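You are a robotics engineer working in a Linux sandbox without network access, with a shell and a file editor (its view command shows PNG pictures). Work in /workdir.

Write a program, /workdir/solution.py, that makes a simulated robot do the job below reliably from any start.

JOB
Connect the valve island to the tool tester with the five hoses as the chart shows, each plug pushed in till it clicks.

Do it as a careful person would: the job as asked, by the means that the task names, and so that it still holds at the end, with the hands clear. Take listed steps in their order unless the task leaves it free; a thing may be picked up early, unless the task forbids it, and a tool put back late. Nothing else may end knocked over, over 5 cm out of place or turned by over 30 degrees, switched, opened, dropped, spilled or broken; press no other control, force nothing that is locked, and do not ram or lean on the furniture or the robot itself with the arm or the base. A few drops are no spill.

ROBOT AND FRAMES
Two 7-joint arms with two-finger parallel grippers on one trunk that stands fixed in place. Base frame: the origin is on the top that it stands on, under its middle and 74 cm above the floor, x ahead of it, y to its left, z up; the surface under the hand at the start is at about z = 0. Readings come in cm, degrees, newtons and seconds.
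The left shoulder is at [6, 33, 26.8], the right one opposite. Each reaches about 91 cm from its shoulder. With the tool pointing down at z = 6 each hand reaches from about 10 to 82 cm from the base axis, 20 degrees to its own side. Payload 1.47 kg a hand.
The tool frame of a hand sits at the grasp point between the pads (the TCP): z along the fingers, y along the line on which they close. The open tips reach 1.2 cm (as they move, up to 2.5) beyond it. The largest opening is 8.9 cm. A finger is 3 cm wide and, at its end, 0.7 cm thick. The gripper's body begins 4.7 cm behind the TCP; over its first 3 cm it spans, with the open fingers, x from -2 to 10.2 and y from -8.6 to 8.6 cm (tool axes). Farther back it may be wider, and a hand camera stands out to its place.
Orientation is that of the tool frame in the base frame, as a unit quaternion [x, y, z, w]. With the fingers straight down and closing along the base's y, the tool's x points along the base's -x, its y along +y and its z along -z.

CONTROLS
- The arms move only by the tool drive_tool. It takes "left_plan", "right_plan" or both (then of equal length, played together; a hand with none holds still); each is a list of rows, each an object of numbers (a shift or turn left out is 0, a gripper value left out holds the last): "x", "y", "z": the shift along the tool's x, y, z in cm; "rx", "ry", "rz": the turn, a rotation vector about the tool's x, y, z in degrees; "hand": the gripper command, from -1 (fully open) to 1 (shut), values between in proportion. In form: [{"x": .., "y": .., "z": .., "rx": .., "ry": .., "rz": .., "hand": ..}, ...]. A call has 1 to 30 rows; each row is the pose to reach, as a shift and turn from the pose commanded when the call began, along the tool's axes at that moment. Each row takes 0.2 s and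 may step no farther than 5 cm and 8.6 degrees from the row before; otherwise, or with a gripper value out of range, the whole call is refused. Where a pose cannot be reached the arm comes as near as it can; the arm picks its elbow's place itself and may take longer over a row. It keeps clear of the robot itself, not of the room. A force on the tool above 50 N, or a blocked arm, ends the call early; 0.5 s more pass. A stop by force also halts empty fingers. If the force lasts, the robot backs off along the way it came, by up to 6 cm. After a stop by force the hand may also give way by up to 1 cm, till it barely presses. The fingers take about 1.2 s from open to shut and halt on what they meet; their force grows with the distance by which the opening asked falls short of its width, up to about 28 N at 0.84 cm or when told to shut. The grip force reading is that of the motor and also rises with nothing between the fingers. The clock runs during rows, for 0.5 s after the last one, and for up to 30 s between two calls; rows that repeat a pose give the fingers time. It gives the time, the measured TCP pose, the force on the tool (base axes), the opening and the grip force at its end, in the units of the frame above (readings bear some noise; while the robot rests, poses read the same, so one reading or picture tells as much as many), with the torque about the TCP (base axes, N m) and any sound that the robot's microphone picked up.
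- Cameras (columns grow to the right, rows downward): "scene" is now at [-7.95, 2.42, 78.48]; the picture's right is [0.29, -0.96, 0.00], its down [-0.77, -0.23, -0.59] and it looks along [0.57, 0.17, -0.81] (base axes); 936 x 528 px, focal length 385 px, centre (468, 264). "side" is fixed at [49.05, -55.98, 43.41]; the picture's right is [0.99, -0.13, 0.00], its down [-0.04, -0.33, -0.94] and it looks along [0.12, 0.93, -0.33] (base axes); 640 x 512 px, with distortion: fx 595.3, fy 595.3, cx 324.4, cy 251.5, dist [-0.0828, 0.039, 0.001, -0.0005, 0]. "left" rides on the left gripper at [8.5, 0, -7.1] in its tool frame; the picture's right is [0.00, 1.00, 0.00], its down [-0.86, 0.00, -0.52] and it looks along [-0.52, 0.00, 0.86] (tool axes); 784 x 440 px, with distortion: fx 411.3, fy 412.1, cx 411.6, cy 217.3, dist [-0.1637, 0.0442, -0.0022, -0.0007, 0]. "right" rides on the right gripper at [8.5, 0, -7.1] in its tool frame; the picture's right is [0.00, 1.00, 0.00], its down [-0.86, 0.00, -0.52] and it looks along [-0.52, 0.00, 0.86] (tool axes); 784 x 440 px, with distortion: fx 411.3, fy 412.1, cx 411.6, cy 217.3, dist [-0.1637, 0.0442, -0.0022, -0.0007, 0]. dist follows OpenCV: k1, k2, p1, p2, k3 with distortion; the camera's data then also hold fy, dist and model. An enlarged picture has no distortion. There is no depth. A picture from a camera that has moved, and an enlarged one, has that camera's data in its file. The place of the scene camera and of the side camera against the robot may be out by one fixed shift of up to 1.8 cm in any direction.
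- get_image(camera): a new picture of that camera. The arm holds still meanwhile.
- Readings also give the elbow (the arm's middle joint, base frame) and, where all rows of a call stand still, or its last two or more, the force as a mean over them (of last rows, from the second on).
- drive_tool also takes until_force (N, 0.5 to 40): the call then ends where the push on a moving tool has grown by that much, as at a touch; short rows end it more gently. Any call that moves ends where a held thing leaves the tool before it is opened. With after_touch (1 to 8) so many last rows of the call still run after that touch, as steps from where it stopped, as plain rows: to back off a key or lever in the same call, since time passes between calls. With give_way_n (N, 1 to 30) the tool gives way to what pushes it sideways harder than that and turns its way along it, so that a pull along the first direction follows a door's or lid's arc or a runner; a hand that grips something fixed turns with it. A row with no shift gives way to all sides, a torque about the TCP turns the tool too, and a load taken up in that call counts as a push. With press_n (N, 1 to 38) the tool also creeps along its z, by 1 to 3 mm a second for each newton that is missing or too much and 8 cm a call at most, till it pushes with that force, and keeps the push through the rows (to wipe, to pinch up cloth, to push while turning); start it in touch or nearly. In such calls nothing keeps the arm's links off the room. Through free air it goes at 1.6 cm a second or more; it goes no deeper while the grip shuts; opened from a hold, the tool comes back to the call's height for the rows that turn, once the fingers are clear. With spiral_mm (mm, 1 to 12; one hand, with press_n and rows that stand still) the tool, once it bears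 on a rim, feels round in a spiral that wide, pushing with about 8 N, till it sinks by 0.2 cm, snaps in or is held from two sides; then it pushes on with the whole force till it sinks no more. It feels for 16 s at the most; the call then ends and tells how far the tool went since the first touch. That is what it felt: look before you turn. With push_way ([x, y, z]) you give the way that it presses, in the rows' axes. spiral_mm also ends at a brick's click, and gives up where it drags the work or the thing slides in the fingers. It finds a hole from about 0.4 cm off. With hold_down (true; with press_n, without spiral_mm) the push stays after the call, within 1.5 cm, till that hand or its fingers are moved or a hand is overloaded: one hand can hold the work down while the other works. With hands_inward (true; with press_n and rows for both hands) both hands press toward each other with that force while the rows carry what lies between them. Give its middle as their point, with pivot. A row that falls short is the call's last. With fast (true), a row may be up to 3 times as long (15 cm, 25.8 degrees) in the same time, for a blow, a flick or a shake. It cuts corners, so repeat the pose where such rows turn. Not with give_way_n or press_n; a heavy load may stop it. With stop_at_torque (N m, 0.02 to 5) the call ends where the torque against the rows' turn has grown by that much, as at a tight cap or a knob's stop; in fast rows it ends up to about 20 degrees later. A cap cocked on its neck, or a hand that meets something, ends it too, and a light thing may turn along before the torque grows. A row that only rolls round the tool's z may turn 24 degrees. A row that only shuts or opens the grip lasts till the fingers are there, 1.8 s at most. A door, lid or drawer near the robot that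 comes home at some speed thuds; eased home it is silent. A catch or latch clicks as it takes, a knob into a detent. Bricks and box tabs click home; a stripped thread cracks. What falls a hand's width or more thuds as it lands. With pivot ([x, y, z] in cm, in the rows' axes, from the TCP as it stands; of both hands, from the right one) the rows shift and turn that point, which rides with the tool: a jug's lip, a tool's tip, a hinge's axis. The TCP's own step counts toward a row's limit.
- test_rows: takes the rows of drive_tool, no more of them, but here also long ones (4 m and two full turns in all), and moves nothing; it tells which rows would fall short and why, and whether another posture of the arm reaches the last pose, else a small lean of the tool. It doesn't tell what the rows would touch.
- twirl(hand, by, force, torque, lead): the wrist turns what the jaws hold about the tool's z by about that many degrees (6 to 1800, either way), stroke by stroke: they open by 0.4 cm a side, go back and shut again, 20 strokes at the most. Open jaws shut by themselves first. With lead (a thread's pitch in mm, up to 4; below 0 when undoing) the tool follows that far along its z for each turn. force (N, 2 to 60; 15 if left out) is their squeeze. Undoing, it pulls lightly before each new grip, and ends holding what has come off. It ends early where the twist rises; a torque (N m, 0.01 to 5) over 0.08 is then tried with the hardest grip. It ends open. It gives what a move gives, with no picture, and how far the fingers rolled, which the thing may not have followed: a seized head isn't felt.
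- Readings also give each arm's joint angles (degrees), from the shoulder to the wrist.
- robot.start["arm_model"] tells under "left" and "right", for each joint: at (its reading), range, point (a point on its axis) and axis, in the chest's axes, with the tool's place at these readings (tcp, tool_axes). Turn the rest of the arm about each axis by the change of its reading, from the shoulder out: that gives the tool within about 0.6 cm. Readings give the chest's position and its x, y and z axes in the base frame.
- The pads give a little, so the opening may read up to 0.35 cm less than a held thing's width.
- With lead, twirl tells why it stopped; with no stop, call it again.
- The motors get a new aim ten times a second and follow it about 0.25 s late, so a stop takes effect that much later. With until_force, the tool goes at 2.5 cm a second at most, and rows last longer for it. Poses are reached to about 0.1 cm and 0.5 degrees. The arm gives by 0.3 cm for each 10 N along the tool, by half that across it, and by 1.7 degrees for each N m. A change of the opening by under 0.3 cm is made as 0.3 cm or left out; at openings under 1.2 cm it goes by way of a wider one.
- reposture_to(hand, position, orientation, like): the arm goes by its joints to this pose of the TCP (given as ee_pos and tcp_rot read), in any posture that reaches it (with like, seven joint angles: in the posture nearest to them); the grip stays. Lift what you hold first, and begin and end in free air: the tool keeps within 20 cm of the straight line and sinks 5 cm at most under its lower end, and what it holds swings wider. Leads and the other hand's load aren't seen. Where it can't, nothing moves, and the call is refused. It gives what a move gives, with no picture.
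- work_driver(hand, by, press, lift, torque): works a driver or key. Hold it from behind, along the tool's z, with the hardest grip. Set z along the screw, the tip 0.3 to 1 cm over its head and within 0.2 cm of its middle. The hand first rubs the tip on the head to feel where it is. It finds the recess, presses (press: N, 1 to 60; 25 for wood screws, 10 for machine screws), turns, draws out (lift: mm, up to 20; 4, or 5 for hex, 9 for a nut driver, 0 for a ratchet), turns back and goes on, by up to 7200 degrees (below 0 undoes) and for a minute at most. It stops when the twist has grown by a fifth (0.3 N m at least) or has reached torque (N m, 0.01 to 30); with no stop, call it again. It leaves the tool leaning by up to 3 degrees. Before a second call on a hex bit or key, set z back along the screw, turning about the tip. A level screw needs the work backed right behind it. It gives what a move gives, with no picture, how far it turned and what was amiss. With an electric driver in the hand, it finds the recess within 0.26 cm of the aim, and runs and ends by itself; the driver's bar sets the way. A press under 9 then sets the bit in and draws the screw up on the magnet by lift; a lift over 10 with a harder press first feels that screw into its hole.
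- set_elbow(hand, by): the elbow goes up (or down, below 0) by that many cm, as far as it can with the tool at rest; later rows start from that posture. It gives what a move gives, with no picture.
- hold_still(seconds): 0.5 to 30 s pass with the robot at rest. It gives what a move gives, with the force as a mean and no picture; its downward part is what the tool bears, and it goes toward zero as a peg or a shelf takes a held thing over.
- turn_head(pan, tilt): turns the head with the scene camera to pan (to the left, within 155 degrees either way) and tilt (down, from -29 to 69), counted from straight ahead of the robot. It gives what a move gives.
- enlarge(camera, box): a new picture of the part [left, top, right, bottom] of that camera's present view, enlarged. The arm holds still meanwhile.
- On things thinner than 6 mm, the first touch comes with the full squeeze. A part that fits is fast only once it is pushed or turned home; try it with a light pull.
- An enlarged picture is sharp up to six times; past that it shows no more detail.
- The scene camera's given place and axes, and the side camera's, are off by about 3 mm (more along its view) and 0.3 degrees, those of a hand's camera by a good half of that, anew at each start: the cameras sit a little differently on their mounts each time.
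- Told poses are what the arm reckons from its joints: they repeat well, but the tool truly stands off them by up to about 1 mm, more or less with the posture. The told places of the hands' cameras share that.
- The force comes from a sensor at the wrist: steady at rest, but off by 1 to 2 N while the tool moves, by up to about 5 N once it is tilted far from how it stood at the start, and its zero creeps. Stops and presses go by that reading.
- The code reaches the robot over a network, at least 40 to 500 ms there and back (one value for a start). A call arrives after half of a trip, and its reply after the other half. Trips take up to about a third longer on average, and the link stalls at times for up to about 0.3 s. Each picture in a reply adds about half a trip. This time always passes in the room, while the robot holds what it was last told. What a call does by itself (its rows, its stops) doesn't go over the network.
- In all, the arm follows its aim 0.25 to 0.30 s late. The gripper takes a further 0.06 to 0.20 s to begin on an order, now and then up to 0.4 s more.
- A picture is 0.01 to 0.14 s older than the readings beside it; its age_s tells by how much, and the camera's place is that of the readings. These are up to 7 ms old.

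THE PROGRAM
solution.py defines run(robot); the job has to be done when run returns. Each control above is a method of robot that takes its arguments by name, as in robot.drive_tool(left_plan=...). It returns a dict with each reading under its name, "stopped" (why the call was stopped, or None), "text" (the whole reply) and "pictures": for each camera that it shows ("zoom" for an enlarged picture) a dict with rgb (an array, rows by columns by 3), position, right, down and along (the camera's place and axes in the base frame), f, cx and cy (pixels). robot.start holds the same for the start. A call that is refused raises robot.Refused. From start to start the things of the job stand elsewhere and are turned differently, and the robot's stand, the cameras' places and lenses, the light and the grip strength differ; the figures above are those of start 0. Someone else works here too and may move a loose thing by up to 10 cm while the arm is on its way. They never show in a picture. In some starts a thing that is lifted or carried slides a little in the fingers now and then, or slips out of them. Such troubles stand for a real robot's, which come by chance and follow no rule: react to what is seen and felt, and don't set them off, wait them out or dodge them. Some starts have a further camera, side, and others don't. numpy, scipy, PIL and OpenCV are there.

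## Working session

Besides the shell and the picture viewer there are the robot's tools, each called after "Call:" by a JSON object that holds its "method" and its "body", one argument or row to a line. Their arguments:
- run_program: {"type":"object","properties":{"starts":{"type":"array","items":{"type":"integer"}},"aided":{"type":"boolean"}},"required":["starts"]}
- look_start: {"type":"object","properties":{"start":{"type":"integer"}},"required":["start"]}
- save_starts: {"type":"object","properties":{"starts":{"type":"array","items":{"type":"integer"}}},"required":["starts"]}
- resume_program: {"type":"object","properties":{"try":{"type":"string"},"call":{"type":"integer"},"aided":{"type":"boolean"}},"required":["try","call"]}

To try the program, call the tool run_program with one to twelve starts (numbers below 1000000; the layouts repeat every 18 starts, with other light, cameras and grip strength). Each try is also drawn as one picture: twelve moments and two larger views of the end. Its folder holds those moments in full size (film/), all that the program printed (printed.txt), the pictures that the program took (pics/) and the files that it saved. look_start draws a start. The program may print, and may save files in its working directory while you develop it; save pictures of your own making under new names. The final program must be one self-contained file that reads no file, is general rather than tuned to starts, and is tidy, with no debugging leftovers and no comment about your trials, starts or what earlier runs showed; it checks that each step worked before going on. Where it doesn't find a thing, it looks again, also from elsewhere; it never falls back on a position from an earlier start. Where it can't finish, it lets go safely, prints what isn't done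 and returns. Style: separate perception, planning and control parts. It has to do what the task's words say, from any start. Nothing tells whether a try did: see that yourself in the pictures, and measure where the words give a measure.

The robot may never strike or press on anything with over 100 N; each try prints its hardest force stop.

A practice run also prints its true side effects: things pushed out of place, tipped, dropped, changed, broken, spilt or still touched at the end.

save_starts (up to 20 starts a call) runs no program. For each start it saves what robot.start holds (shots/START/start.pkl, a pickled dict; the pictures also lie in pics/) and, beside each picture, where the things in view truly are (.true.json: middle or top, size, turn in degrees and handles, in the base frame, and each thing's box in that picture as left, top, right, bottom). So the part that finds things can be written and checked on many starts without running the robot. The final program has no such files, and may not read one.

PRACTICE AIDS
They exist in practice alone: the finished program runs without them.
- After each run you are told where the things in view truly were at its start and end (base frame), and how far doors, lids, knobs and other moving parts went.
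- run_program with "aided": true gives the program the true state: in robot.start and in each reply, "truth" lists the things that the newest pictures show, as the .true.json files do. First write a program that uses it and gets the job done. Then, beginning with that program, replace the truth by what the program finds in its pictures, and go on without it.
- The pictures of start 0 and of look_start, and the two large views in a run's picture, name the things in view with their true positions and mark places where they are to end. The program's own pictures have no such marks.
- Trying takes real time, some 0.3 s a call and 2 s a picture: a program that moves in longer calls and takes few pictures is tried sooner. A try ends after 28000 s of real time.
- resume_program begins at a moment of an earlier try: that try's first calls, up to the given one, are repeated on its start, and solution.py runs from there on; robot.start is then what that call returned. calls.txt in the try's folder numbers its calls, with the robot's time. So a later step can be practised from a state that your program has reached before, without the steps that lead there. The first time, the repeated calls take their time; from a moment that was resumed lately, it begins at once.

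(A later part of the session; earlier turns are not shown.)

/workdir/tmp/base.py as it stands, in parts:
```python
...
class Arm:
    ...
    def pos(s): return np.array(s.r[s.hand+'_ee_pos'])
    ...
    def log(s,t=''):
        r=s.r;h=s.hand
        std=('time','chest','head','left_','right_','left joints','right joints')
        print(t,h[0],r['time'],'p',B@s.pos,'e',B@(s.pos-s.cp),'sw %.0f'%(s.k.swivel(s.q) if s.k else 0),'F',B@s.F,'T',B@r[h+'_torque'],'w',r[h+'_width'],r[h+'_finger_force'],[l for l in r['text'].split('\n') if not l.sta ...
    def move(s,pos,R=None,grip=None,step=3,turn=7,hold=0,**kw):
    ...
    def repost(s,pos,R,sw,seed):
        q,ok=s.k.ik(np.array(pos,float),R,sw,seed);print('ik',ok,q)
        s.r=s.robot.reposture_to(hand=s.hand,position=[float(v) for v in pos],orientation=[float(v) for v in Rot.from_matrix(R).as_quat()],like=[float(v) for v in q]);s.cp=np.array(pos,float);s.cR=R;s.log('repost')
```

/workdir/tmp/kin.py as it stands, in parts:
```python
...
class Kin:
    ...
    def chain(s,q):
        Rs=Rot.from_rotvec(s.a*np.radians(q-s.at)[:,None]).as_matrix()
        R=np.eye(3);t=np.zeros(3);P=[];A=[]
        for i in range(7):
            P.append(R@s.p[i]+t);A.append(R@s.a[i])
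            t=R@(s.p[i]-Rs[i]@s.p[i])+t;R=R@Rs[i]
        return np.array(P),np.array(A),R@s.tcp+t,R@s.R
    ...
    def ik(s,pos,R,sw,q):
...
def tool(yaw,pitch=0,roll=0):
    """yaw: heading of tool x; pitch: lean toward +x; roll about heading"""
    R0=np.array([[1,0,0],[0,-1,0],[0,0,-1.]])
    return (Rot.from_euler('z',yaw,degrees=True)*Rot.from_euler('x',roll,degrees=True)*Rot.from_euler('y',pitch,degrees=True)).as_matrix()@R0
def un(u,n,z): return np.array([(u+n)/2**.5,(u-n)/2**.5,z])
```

Call:
{"method": "resume_program", "body": {
  "try": "003_start0",
  "call": 23,
  "aided": true
}}

```text
start 0: the program ran to its end; ended at 91 s after 38 calls; force stops 0; side effects: green hose b is still touched; picture: runs/004_start0/film.png
truly, at the start (base frame, cm): blue hose middle [48.4, 36.0, 0.4]; blue hose plug middle [32.3, 19.8, 0.7], turned 134.0 degrees; blue hose plug middle [65.0, 51.7, 0.7], turned 130.0 degrees; green hose middle [46.1, 23.0, 0.4]; green hose plug middle [33.9, 3.7, 0.7], turned 148.0 degrees; green hose plug middle [60.5, 40.8, 0.7], turned 135.0 degrees; red hose middle [64.4, 19.7, 0.4]; red hose plug middle [47.7, 4.1, 0.7], turned 133.0 degrees; red hose plug middle [81.3, 35.1, 0.7], turned 133.0 degrees; yellow hose middle [55.3, 23.1, 0.5]; yellow hose plug middle [42.5, 4.1, 0.7], turned 143.0 degrees; yellow hose plug middle [66.7, 42.8, 0.7], turned 151.0 degrees; black hose middle [60.4, 28.0, 0.4]; black hose plug middle [41.9, 14.6, 0.7], turned -55.0 degrees; black hose plug middle [77.8, 42.6, 0.7], turned -47.0 degrees; air line chart middle [30.6, 54.4, 16.8], turned 62.0 degrees
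truly, at the end (base frame, cm): blue hose middle [48.4, 36.0, 0.4]; blue hose plug middle [32.3, 19.8, 0.7], turned 134.0 degrees; blue hose plug middle [65.0, 51.7, 0.7], turned 130.0 degrees; green hose middle [51.5, 22.8, 1.6]; green hose plug middle [36.3, 7.2, 0.7], turned -58.0 degrees; green hose plug middle [52.4, 41.3, 4.2], turned -128.0 degrees; red hose middle [64.4, 19.7, 0.4]; red hose plug middle [47.7, 4.1, 0.7], turned 133.0 degrees; red hose plug middle [81.3, 35.1, 0.7], turned 133.0 degrees; yellow hose middle [55.3, 23.1, 0.5]; yellow hose plug middle [42.5, 4.1, 0.7], turned 143.0 degrees; yellow hose plug middle [66.7, 42.9, 0.7], turned 151.0 degrees; black hose middle [60.8, 27.5, 0.4]; black hose plug middle [44.8, 11.6, 0.7], turned 137.0 degrees; black hose plug middle [77.8, 42.6, 0.7], turned -46.0 degrees; air line chart middle [30.6, 54.4, 16.8], turned 62.0 degrees
[-0.29 -0.04  0.05] w 1.44 27.8 []
move l 76.4 p [66.21  9.09  6.45] e [-0.05  1.12  0.24] sw 39 F [ 0.01 18.19 -1.01] T [-0.25 -0.03  0.07] w 1.44 28.3 []
move l 77.8 p [66.2   9.08  6.46] e [-0.06  1.21  0.26] sw 38 F [ 1.07 20.05 -1.87] T [-0.37  0.03  0.05] w 1.44 27.6 []
time: 77.8
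left_ee_pos: [53.23, 40.39, 6.46]
left_tcp_rot: [0.918, -0.392, -0.054, -0.023]
left_wrist_force: [15.0, -13.7, -2.0]
left_mean force: [14.93, -13.42, -1.87]
left_torque: [-0.24, -0.28, 0.05]
left_width: 1.44
left_finger_force: 27.6
left_joint angles: [55.2, 42.0, -67.5, 119.5, 41.5, 54.6, -81.9]
left_elbow: [22.0, 18.4, 47.2]
right_ee_pos: [28.98, 6.34, 14.04]
right_tcp_rot: [-0.359, 0.869, 0.13, 0.315]
right_wrist_force: [-0.1, -0.7, -0.3]
right_mean force: [-0.06, -0.63, -0.3]
right_torque: [0.1, -0.03, 0.05]
right_width: 8.88
right_finger_force: 0.0
right_joint angles: [49.8, -4.5, 3.5, 145.9, -101.2, 5.3, -72.2]
right_elbow: [7.58, -30.6, 56.4]
left joints allow a turn about the tool's z of: [120.0, -220.0]
chest position: [-0.02, -0.0, 26.8]
chest axes: [[1.0, 0.0, 0.0], [0.0, 1.0, 0.0], [0.0, 0.0, 1.0]]
head pan, tilt: [16.7, 53.7]
move l 79.4 p [66.21  9.09  6.45] e [-0.06  1.12  0.25] sw 38 F [ 0.28 18.22 -1.35] T [-0.34 -0.01  0.05] w 1.44 27.5 []
move l 80.9 p [66.21  9.09  6.45] e [-0.06  1.02  0.25] sw 38 F [ 0.94 17.01 -1.35] T [-0.34  0.    0.03] w 1.44 28.1 []
move l 82.3 p [66.22  9.09  6.44] e [-0.04  0.92  0.24] sw 39 F [-0.42 14.88 -0.44] T [-0.26 -0.04  0.05] w 1.44 28.4 []
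move l 83.8 p [66.23  9.09  6.44] e [-0.04  0.82  0.24] sw 39 F [ 0.18 13.71 -0.37] T [-0.25 -0.04  0.05] w 1.44 28.1 []
move l 85.2 p [66.23  9.1   6.43] e [-0.03  0.73  0.23] sw 39 F [-1.05 11.69  0.65] T [-0.19 -0.05  0.06] w 1.44 27.8 []
move l 86.7 p [66.23  9.1   6.42] e [-0.03  0.63  0.22] sw 39 F [-0.62 10.49  0.77] T [-0.16 -0.04  0.05] w 1.44 28.2 []
move l 88.1 p [66.23  9.1   6.42] e [-0.03  0.53  0.22] sw 39 F [-0.61 10.31  0.8 ] T [-0.13 -0.06  0.05] w 1.44 27.6 []
move l 89.6 p [66.24  9.11  6.41] e [-0.02  0.44  0.21] sw 39 F [-1.86  8.31  1.81] T [-0.09 -0.06  0.08] w 1.44 28.2 []
move l 91.0 p [66.25  9.11  6.41] e [-0.02  0.34  0.21] sw 39 F [-1.36  7.11  1.95] T [-0.06 -0.04  0.06] w 1.44 27.9 []
[{'name': 'green hose plug', 'centre': [36.3, 7.2, 0.7], 'size': [1.4, 1.4, 4.9], 'yaw': -58.0, 'tilt': 90, 'foot_top_z': [-0.1, 1.6]}, {'name': 'green hose plug', 'centre': [52.4, 41.3, 4.2], 'size': [1.4, 1.4, 4.9], 'yaw': -128.0, 'tilt': 90, 'foot_top_z': [3.5, 4.9]}]
```

```bash
cd /workdir; cat $(ls -d runs/* | tail -1)/printed.txt | grep -v "^left\|^right\|^chest" | cut -c1-300
```

```text
['stopped', 'text', 'time', 'left_ee_pos', 'left_tcp_rot', 'left_wrist_force', 'left_torque', 'left_width', 'left_finger_force', 'left_joint angles', 'left_elbow', 'right_ee_pos', 'right_tcp_rot', 'right_wrist_force', 'right_torque', 'right_width', 'right_finger_force', 'right_joint angles', 'right_
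move l 40.0 p [66.23 10.49  6.48] e [-0.    0.02  0.  ] sw 40 F [ 0.09 -0.13 -0.32] T [ 0.02 -0.01 -0.01] w 1.44 27.9 []
move l 41.5 p [66.24 10.38  6.45] e [ 0.01  0.01 -0.03] sw 40 F [ 0.08  0.07 -0.08] T [ 0.02 -0.02  0.  ] w 1.44 28.4 []
move l 42.9 p [66.28 10.34  6.51] e [0.05 0.07 0.03] sw 39 F [-0.    1.16 -1.15] T [-0.04 -0.01  0.  ] w 1.44 27.8 []
move l 44.4 p [66.26 10.32  6.49] e [0.03 0.15 0.02] sw 39 F [ 0.93  2.91 -1.39] T [-0.09 -0.01 -0.04] w 1.44 27.5 []
move l 45.9 p [66.28 10.2   6.44] e [ 0.04  0.13 -0.02] sw 39 F [ 0.93  3.47 -2.18] T [-0.16 -0.01 -0.03] w 1.44 27.5 []
move l 47.3 p [66.28 10.15  6.42] e [ 0.03  0.18 -0.01] sw 39 F [ 0.47  3.49 -1.31] T [-0.08 -0.02 -0.02] w 1.44 28.0 []
move l 48.8 p [66.27 10.11  6.42] e [0.01 0.24 0.01] sw 39 F [-0.39  4.73 -0.94] T [-0.12 -0.04  0.01] w 1.44 28.2 []
move l 50.2 p [66.26 10.07  6.43] e [0.01 0.3  0.03] sw 39 F [ 1.05  5.56 -2.  ] T [-0.18 -0.01 -0.05] w 1.44 27.3 []
move l 51.7 p [66.27 10.03  6.45] e [0.01 0.36 0.07] sw 39 F [ 0.61  6.55 -2.18] T [-0.19 -0.05 -0.03] w 1.44 27.5 []
move l 53.1 p [66.28 10.02  6.44] e [0.01 0.45 0.09] sw 39 F [ 0.04  6.76 -0.43] T [-0.11 -0.01 -0.01] w 1.44 27.4 []
move l 54.6 p [66.28  9.99  6.44] e [0.01 0.52 0.09] sw 39 F [-0.88  7.61  0.01] T [-0.13 -0.01  0.02] w 1.44 28.2 []
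move l 56.1 p [66.26  9.74  6.43] e [0.01 0.37 0.08] sw 39 F [-0.67  6.7  -0.15] T [-0.1 -0.   0. ] w 1.44 27.9 []
move l 57.5 p [66.26  9.71  6.44] e [0.02 0.44 0.08] sw 39 F [-1.17  7.4  -0.02] T [-0.1  -0.    0.02] w 1.44 28.1 []
move l 59.0 p [66.26  9.7   6.44] e [0.03 0.53 0.08] sw 38 F [ 0.77  8.7  -0.97] T [-0.22  0.04 -0.04] w 1.44 28.0 []
move l 60.4 p [66.26  9.67  6.44] e [0.02 0.6  0.09] sw 38 F [ 0.57  9.99 -1.12] T [-0.2  -0.   -0.03] w 1.44 28.5 []
move l 61.9 p [66.26  9.64  6.45] e [0.01 0.67 0.11] sw 39 F [-0.43 11.42 -1.21] T [-0.25 -0.02  0.01] w 1.44 27.6 []
move l 63.3 p [66.26  9.64  6.45] e [0.02 0.77 0.12] sw 39 F [-0.57 11.91 -1.33] T [-0.23 -0.01  0.  ] w 1.44 28.2 []
move l 64.8 p [66.21  9.59  6.46] e [-0.01  0.82  0.15] sw 39 F [ 0.57 13.74 -1.94] T [-0.31 -0.   -0.03] w 1.44 27.9 []
move l 66.3 p [66.21  9.56  6.47] e [-0.02  0.89  0.18] sw 39 F [ 0.18 15.05 -2.12] T [-0.35  0.01 -0.03] w 1.44 28.1 []
move l 67.7 p [66.21  9.54  6.47] e [-0.03  0.97  0.21] sw 39 F [ 0.37 16.45 -0.8 ] T [-0.34  0.01 -0.04] w 1.44 28.0 []
move l 69.1 p [66.21  9.54  6.47] e [-0.03  1.07  0.22] sw 39 F [ 0.63 16.78 -1.08] T [-0.33 -0.01 -0.04] w 1.44 27.5 []
move l 70.6 p [66.21  9.52  6.48] e [-0.03  1.15  0.24] sw 39 F [ 0.14 18.   -1.13] T [-0.37 -0.03 -0.02] w 1.44 27.4 []
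move l 72.0 p [66.2   9.5   6.48] e [-0.05  1.23  0.25] sw 38 F [ 1.32 20.27 -2.13] T [-0.4   0.01 -0.04] w 1.44 28.3 []
move l 73.5 p [66.22  9.1   6.45] e [-0.05  0.93  0.25] sw 39 F [-0.54 15.88  0.75] T [-0.2  -0.04  0.09] w 1.44 27.1 ['heard: snap']
move l 74.9 p [66.21  9.09  6.45] e [-0.04  1.02  0.23] sw 39 F [ 0.67 17.09 -1.  ] T [-0.29 -0.04  0.05] w 1.44 27.8 []
move l 76.4 p [66.21  9.09  6.45] e [-0.05  1.12  0.24] sw 39 F [ 0.01 18.19 -1.01] T [-0.25 -0.03  0.07] w 1.44 28.3 []
move l 77.8 p [66.2   9.08  6.46] e [-0.06  1.21  0.26] sw 38 F [ 1.07 20.05 -1.87] T [-0.37  0.03  0.05] w 1.44 27.6 []
time: 77.8
head pan, tilt: [16.7, 53.7]
move l 79.4 p [66.21  9.09  6.45] e [-0.06  1.12  0.25] sw 38 F [ 0.28 18.22 -1.35] T [-0.34 -0.01  0.05] w 1.44 27.5 []
move l 80.9 p [66.21  9.09  6.45] e [-0.06  1.02  0.25] sw 38 F [ 0.94 17.01 -1.35] T [-0.34  0.    0.03] w 1.44 28.1 []
move l 82.3 p [66.22  9.09  6.44] e [-0.04  0.92  0.24] sw 39 F [-0.42 14.88 -0.44] T [-0.26 -0.04  0.05] w 1.44 28.4 []
move l 83.8 p [66.23  9.09  6.44] e [-0.04  0.82  0.24] sw 39 F [ 0.18 13.71 -0.37] T [-0.25 -0.04  0.05] w 1.44 28.1 []
move l 85.2 p [66.23  9.1   6.43] e [-0.03  0.73  0.23] sw 39 F [-1.05 11.69  0.65] T [-0.19 -0.05  0.06] w 1.44 27.8 []
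move l 86.7 p [66.23  9.1   6.42] e [-0.03  0.63  0.22] sw 39 F [-0.62 10.49  0.77] T [-0.16 -0.04  0.05] w 1.44 28.2 []
move l 88.1 p [66.23  9.1   6.42] e [-0.03  0.53  0.22] sw 39 F [-0.61 10.31  0.8 ] T [-0.13 -0.06  0.05] w 1.44 27.6 []
move l 89.6 p [66.24  9.11  6.41] e [-0.02  0.44  0.21] sw 39 F [-1.86  8.31  1.81] T [-0.09 -0.06  0.08] w 1.44 28.2 []
move l 91.0 p [66.25  9.11  6.41] e [-0.02  0.34  0.21] sw 39 F [-1.36  7.11  1.95] T [-0.06 -0.04  0.06] w 1.44 27.9 []
[{'name': 'green hose plug', 'centre': [36.3, 7.2, 0.7], 'size': [1.4, 1.4, 4.9], 'yaw': -58.0, 'tilt': 90, 'foot_top_z': [-0.1, 1.6]}, {'name': 'green hose plug', 'centre': [52.4, 41.3, 4.2], 'size': [1.4, 1.4, 4.9], 'yaw': -128.0, 'tilt': 90, 'foot_top_z': [3.5, 4.9]}]
```

```bash
cd /workdir; cat > tmp/e4.py <<'E'
def run(robot):
    L=Arm(robot,'left')
    c=un(66.26,10.8,6.42)
    for du,dz in [(0,0),(.15,0),(.25,0),(.35,0),(-.15,0),(-.25,0),(0,.15),(0,.25),(0,.35),(0,-.15),(0,-.25),(0,-.35)]:
        print('---',du,dz)
        p=c+U*du+Z*dz
        L.move(p,hold=1);L.move(p-N*.55,step=.2,hold=2);L.move(p-N*.85,step=.2,hold=2);L.move(p)
    p=c+U*.3+Z*.3
    L.move(p);L.move(p-N*.3)
    w=L.cR.T@-N
    L.r=robot.drive_tool(left_plan=[{'x':0}]*5,press_n=25,spiral_mm=5,push_way=[float(v) for v in w]);L.log('spiral')
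    print([t for t in robot.get_image(camera='left')['truth'] if t['name']=='green hose plug'])
E
cat tmp/kin.py tmp/base.py tmp/e4.py > solution.py
```

```text
(no output)
```

Call:
{"method": "resume_program", "body": {
  "try": "003_start0",
  "call": 23,
  "aided": true
}}

```text
start 0: the program ran to its end; ended at 109 s after 52 calls; force stops 0; side effects: green hose b is still touched; picture: runs/005_start0/film.png
truly, at the start (base frame, cm): blue hose middle [48.4, 36.0, 0.4]; blue hose plug middle [32.3, 19.8, 0.7], turned 134.0 degrees; blue hose plug middle [65.0, 51.7, 0.7], turned 130.0 degrees; green hose middle [46.1, 23.0, 0.4]; green hose plug middle [33.9, 3.7, 0.7], turned 148.0 degrees; green hose plug middle [60.5, 40.8, 0.7], turned 135.0 degrees; red hose middle [64.4, 19.7, 0.4]; red hose plug middle [47.7, 4.1, 0.7], turned 133.0 degrees; red hose plug middle [81.3, 35.1, 0.7], turned 133.0 degrees; yellow hose middle [55.3, 23.1, 0.5]; yellow hose plug middle [42.5, 4.1, 0.7], turned 143.0 degrees; yellow hose plug middle [66.7, 42.8, 0.7], turned 151.0 degrees; black hose middle [60.4, 28.0, 0.4]; black hose plug middle [41.9, 14.6, 0.7], turned -55.0 degrees; black hose plug middle [77.8, 42.6, 0.7], turned -47.0 degrees; air line chart middle [30.6, 54.4, 16.8], turned 62.0 degrees
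truly, at the end (base frame, cm): blue hose middle [48.4, 36.0, 0.4]; blue hose plug middle [32.3, 19.8, 0.7], turned 134.0 degrees; blue hose plug middle [65.0, 51.7, 0.7], turned 130.0 degrees; green hose middle [51.7, 22.6, 1.8]; green hose plug middle [36.4, 7.2, 0.7], turned -59.0 degrees; green hose plug middle [52.7, 41.0, 4.3], turned -179.0 degrees; red hose middle [64.4, 19.7, 0.4]; red hose plug middle [47.7, 4.1, 0.7], turned 133.0 degrees; red hose plug middle [81.3, 35.1, 0.7], turned 133.0 degrees; yellow hose middle [55.3, 23.1, 0.5]; yellow hose plug middle [42.5, 4.1, 0.7], turned 143.0 degrees; yellow hose plug middle [66.7, 42.9, 0.7], turned 151.0 degrees; black hose middle [60.9, 27.5, 0.4]; black hose plug middle [44.8, 11.6, 0.7], turned -40.0 degrees; black hose plug middle [77.8, 42.6, 0.7], turned -46.0 degrees; air line chart middle [30.6, 54.4, 16.8], turned 62.0 degrees
 6.78] e [0.01 0.47 0.01] sw 40 F [ 1.28  7.46 -1.54] T [-0.14  0.01 -0.05] w 1.44 27.9 []
move l 83.9 p [66.3  10.79  6.78] e [ 0.04 -0.01  0.01] sw 40 F [ 0.07 -0.21 -0.6 ] T [ 0.01 -0.01 -0.02] w 1.44 28.1 []
--- 0 -0.15
move l 85.0 p [66.32 10.8   6.32] e [ 0.06 -0.    0.05] sw 40 F [ 0.21  0.07 -0.2 ] T [ 0.02 -0.02 -0.02] w 1.44 27.6 []
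move l 86.6 p [66.28 10.3   6.31] e [0.02 0.05 0.04] sw 40 F [0.6  1.36 0.22] T [ 0.06 -0.03 -0.03] w 1.44 27.8 []
move l 88.0 p [66.28 10.19  6.38] e [0.02 0.24 0.11] sw 39 F [-1.02  3.65  1.18] T [-0.02 -0.08  0.03] w 1.44 28.1 []
move l 88.9 p [66.34 10.72  6.25] e [ 0.08 -0.08 -0.02] sw 40 F [ 0.28 -0.14 -0.6 ] T [ 0.01 -0.05  0.  ] w 1.44 27.9 []
--- 0 -0.25
move l 89.9 p [66.31 10.76  6.26] e [ 0.05 -0.04  0.09] sw 40 F [ 0.07  0.07 -0.3 ] T [ 0.04 -0.02 -0.01] w 1.44 27.6 []
move l 91.6 p [66.27 10.35  6.24] e [0.01 0.1  0.07] sw 39 F [-0.17  2.42  0.34] T [ 0.02 -0.05  0.  ] w 1.44 27.9 []
move l 93.0 p [66.27 10.28  6.32] e [0.01 0.33 0.15] sw 39 F [-1.04  5.45  1.63] T [0.03 0.01 0.02] w 1.44 27.7 []
move l 93.9 p [66.31 10.73  6.2 ] e [ 0.05 -0.07  0.03] sw 39 F [ 0.21 -0.35  0.  ] T [-0.04 -0.03 -0.01] w 1.44 28.0 []
--- 0 -0.35
move l 95.0 p [66.3  10.79  6.07] e [ 0.04 -0.01  0.  ] sw 39 F [ 0.07 -0.49 -0.4 ] T [-0.05  0.01 -0.01] w 1.44 27.3 []
move l 96.7 p [66.27 10.44  6.13] e [0.01 0.19 0.06] sw 40 F [ 0.33  3.49 -0.78] T [-0.11  0.04 -0.03] w 1.44 28.0 []
move l 98.2 p [66.26 10.42  6.15] e [-0.    0.47  0.08] sw 40 F [ 1.34  7.08 -1.72] T [-0.18  0.04 -0.05] w 1.44 27.8 []
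move l 99.0 p [66.3  10.79  6.14] e [ 0.04 -0.01  0.07] sw 40 F [ 0.42  0.28 -0.3 ] T [ 0.06 -0.06 -0.01] w 1.44 27.6 []
move l 99.9 p [66.62 10.84  6.76] e [0.06 0.04 0.04] sw 40 F [ 0.14 -0.   -0.3 ] T [ 0.02 -0.02  0.  ] w 1.44 28.0 []
move l 100.7 p [66.62 10.55  6.75] e [0.06 0.05 0.03] sw 40 F [ 0.14  0.14 -0.3 ] T [ 0.02 -0.04 -0.02] w 1.44 27.9 []
spiral l 108.8 p [66.19  9.11  6.63] e [-0.37 -1.39 -0.09] sw 32 F [ 0.35 10.53 -0.16] T [0.04 0.01 0.04] w 1.44 27.6 ['the left tool went since the first touch: [-1.2, 0.69, -0.09]', 'stopped in row 5 (left hand): it sank and bears again, or is held from two sides; the commanded pose is now the measured one']
[{'name': 'green hose plug', 'centre': [36.4, 7.2, 0.7], 'size': [1.4, 1.4, 4.9], 'yaw': -59.0, 'tilt': 90, 'foot_top_z': [-0.1, 1.6]}, {'name': 'green hose plug', 'centre': [52.7, 41.0, 4.3], 'size': [1.4, 1.4, 4.9], 'yaw': -179.0, 'tilt': 87, 'foot_top_z': [3.4, 5.2]}]
```

```bash
cd /workdir; cat $(ls -d runs/* | tail -1)/printed.txt | awk '/^---/{print;n=0;next}{n++; if(n==2||n==3||n>6)print}' | cut -c1-500
```

```text
--- 0 0
move l 41.3 p [66.28 10.28  6.39] e [ 0.02  0.03 -0.03] sw 39 F [-0.    0.86 -0.76] T [-0.05  0.04 -0.01] w 1.44 27.6 []
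move l 42.7 p [66.27 10.17  6.41] e [ 0.01  0.22 -0.01] sw 39 F [-0.08  3.9  -2.42] T [-0.17  0.   -0.01] w 1.44 27.8 []
--- 0.15 0
move l 46.2 p [66.36 10.33  6.41] e [-0.05  0.08 -0.01] sw 40 F [-0.93  1.82 -0.14] T [-0.03 -0.03  0.03] w 1.44 27.9 []
move l 47.7 p [66.3  10.18  6.41] e [-0.11  0.23 -0.01] sw 40 F [-2.82  4.35  0.28] T [-0.08 -0.08  0.1 ] w 1.44 28.2 []
--- 0.25 0
move l 51.2 p [66.54 10.44  6.43] e [0.03 0.19 0.01] sw 40 F [ 0.64  2.99 -0.81] T [-0.07  0.   -0.05] w 1.44 28.2 []
move l 52.7 p [66.51 10.42  6.45] e [0.   0.47 0.03] sw 40 F [ 1.73  7.13 -1.65] T [-0.16  0.01 -0.09] w 1.44 28.0 []
--- 0.35 0
move l 56.2 p [66.62 10.42  6.49] e [0.01 0.17 0.07] sw 40 F [ 0.53  3.81 -1.29] T [-0.06 -0.02 -0.03] w 1.44 27.7 []
move l 57.7 p [66.61 10.41  6.51] e [-0.    0.46  0.09] sw 39 F [ 1.77  7.39 -1.9 ] T [-0.16 -0.01 -0.08] w 1.44 27.7 []
--- -0.15 0
move l 61.4 p [66.19 10.32  6.41] e [ 0.08  0.07 -0.01] sw 39 F [ 1.2   0.91 -0.35] T [-0.03 -0.   -0.04] w 1.44 28.0 []
move l 63.0 p [66.22 10.23  6.45] e [0.11 0.28 0.03] sw 39 F [ 3.41  5.53 -2.32] T [-0.13  0.04 -0.11] w 1.44 28.3 []
--- -0.25 0
move l 66.5 p [66.08 10.4   6.47] e [0.07 0.15 0.05] sw 40 F [ 1.46  2.5  -0.55] T [-0.09  0.06 -0.07] w 1.44 27.6 []
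move l 68.0 p [66.09 10.36  6.48] e [0.08 0.41 0.06] sw 39 F [ 2.47  6.   -2.01] T [-0.19  0.04 -0.09] w 1.44 28.0 []
--- 0 0.15
move l 71.5 p [66.22 10.39  6.58] e [-0.04  0.14  0.01] sw 39 F [ 0.4   2.74 -2.22] T [-0.08  0.06 -0.04] w 1.44 28.2 []
move l 73.0 p [66.23 10.32  6.54] e [-0.03  0.37 -0.03] sw 39 F [ 0.27  6.26 -3.41] T [-0.19  0.04 -0.03] w 1.44 27.6 []
--- 0 0.25
move l 76.6 p [66.26 10.44  6.67] e [-0.    0.19  0.  ] sw 39 F [-0.71  3.25 -0.05] T [ 0.02 -0.02  0.02] w 1.44 27.8 []
move l 78.0 p [66.21 10.42  6.71] e [-0.05  0.47  0.04] sw 39 F [ 1.46  7.06 -1.9 ] T [-0.18  0.03 -0.06] w 1.44 27.6 []
--- 0 0.35
move l 81.6 p [66.31 10.43  6.75] e [ 0.05  0.18 -0.02] sw 40 F [ 0.29  2.82 -0.67] T [-0.06 -0.   -0.03] w 1.44 27.5 []
move l 83.0 p [66.27 10.42  6.78] e [0.01 0.47 0.01] sw 40 F [ 1.28  7.46 -1.54] T [-0.14  0.01 -0.05] w 1.44 27.9 []
--- 0 -0.15
move l 86.6 p [66.28 10.3   6.31] e [0.02 0.05 0.04] sw 40 F [0.6  1.36 0.22] T [ 0.06 -0.03 -0.03] w 1.44 27.8 []
move l 88.0 p [66.28 10.19  6.38] e [0.02 0.24 0.11] sw 39 F [-1.02  3.65  1.18] T [-0.02 -0.08  0.03] w 1.44 28.1 []
--- 0 -0.25
move l 91.6 p [66.27 10.35  6.24] e [0.01 0.1  0.07] sw 39 F [-0.17  2.42  0.34] T [ 0.02 -0.05  0.  ] w 1.44 27.9 []
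move l 93.0 p [66.27 10.28  6.32] e [0.01 0.33 0.15] sw 39 F [-1.04  5.45  1.63] T [0.03 0.01 0.02] w 1.44 27.7 []
--- 0 -0.35
move l 96.7 p [66.27 10.44  6.13] e [0.01 0.19 0.06] sw 40 F [ 0.33  3.49 -0.78] T [-0.11  0.04 -0.03] w 1.44 28.0 []
move l 98.2 p [66.26 10.42  6.15] e [-0.    0.47  0.08] sw 40 F [ 1.34  7.08 -1.72] T [-0.18  0.04 -0.05] w 1.44 27.8 []
spiral l 108.8 p [66.19  9.11  6.63] e [-0.37 -1.39 -0.09] sw 32 F [ 0.35 10.53 -0.16] T [0.04 0.01 0.04] w 1.44 27.6 ['the left tool went since the first touch: [-1.2, 0.69, -0.09]', 'stopped in row 5 (left hand): it sank and bears again, or is held from two sides; the commanded pose is now the measured one']
[{'name': 'green hose plug', 'centre': [36.4, 7.2, 0.7], 'size': [1.4, 1.4, 4.9], 'yaw': -59.0, 'tilt': 90, 'foot_top_z': [-0.1, 1.6]}, {'name': 'green hose plug', 'centre': [52.7, 41.0, 4.3], 'size': [1.4, 1.4, 4.9], 'yaw': -179.0, 'tilt': 87, 'foot_top_z': [3.4, 5.2]}]
```

```bash
cd /workdir; cat > tmp/e5.py <<'E'
def cam_pose(cam,yaw,tilt):
    """tool pose that puts the camera at cam, looking tilt degrees off the vertical"""
    R=tool(yaw,tilt-31.1);return cam-R@np.array([8.5,0,-7.1]),R
def elbow(L,sw):
    q,ok=L.k.ik(L.cp,L.cR,sw,L.q);dz=L.k.chain(q)[0][3][2]-L.k.chain(L.q)[0][3][2]
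    L.r=L.robot.set_elbow(hand='left',by=float(dz));L.log('elbow %.1f'%dz)
def run(robot):
    L=Arm(robot,'left');R=Arm(robot,'right')
    q=R.q;q[0]-=65;_,_,p,Rr=R.k.chain(q);p[2]=max(p[2],40)
    R.r=robot.reposture_to(hand='right',position=[float(v) for v in p],orientation=[float(v) for v in Rot.from_matrix(Rr).as_quat()],like=[float(v) for v in q]);R.log('park')
    L.move([*L.pos[:2],46])
    L.repost(un(50,20,44),tool(-45,0),40,[80,40,-80,110,30,80,-50])
    robot.get_image(camera='left')
    L.move(*cam_pose(un(58,32,28),-45,80));robot.get_image(camera='left');robot.enlarge(camera='left',box=[170,20,650,290])
    L.move(*cam_pose(un(58,28,44),-45,20));robot.get_image(camera='left')
    L.move(*cam_pose(un(50,27,19),-45,62));robot.get_image(camera='left');robot.enlarge(camera='left',box=[210,60,610,285])
    L.move(*cam_pose(un(50,20,19),-45,45));robot.get_image(camera='left')
    L.move(*cam_pose(un(62,24,19),-45,45));elbow(L,60)
    L.move(*cam_pose(un(73,27,19),-45,62));robot.get_image(camera='left');robot.enlarge(camera='left',box=[210,60,610,285])
    L.move(*cam_pose(un(73,20,19),-45,45));robot.get_image(camera='left')
    L.move(un(74,13,9),tool(-45,8));elbow(L,62)
    L.move(un(80,11.5,7),tool(-45,8),grip=.6,step=1);robot.get_image(camera='left');robot.get_image(camera='scene')
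    if 'side' in robot.start['pictures']: robot.get_image(camera='side')
E
cat tmp/kin.py tmp/base.py tmp/e5.py > solution.py
```

```text
(no output)
```

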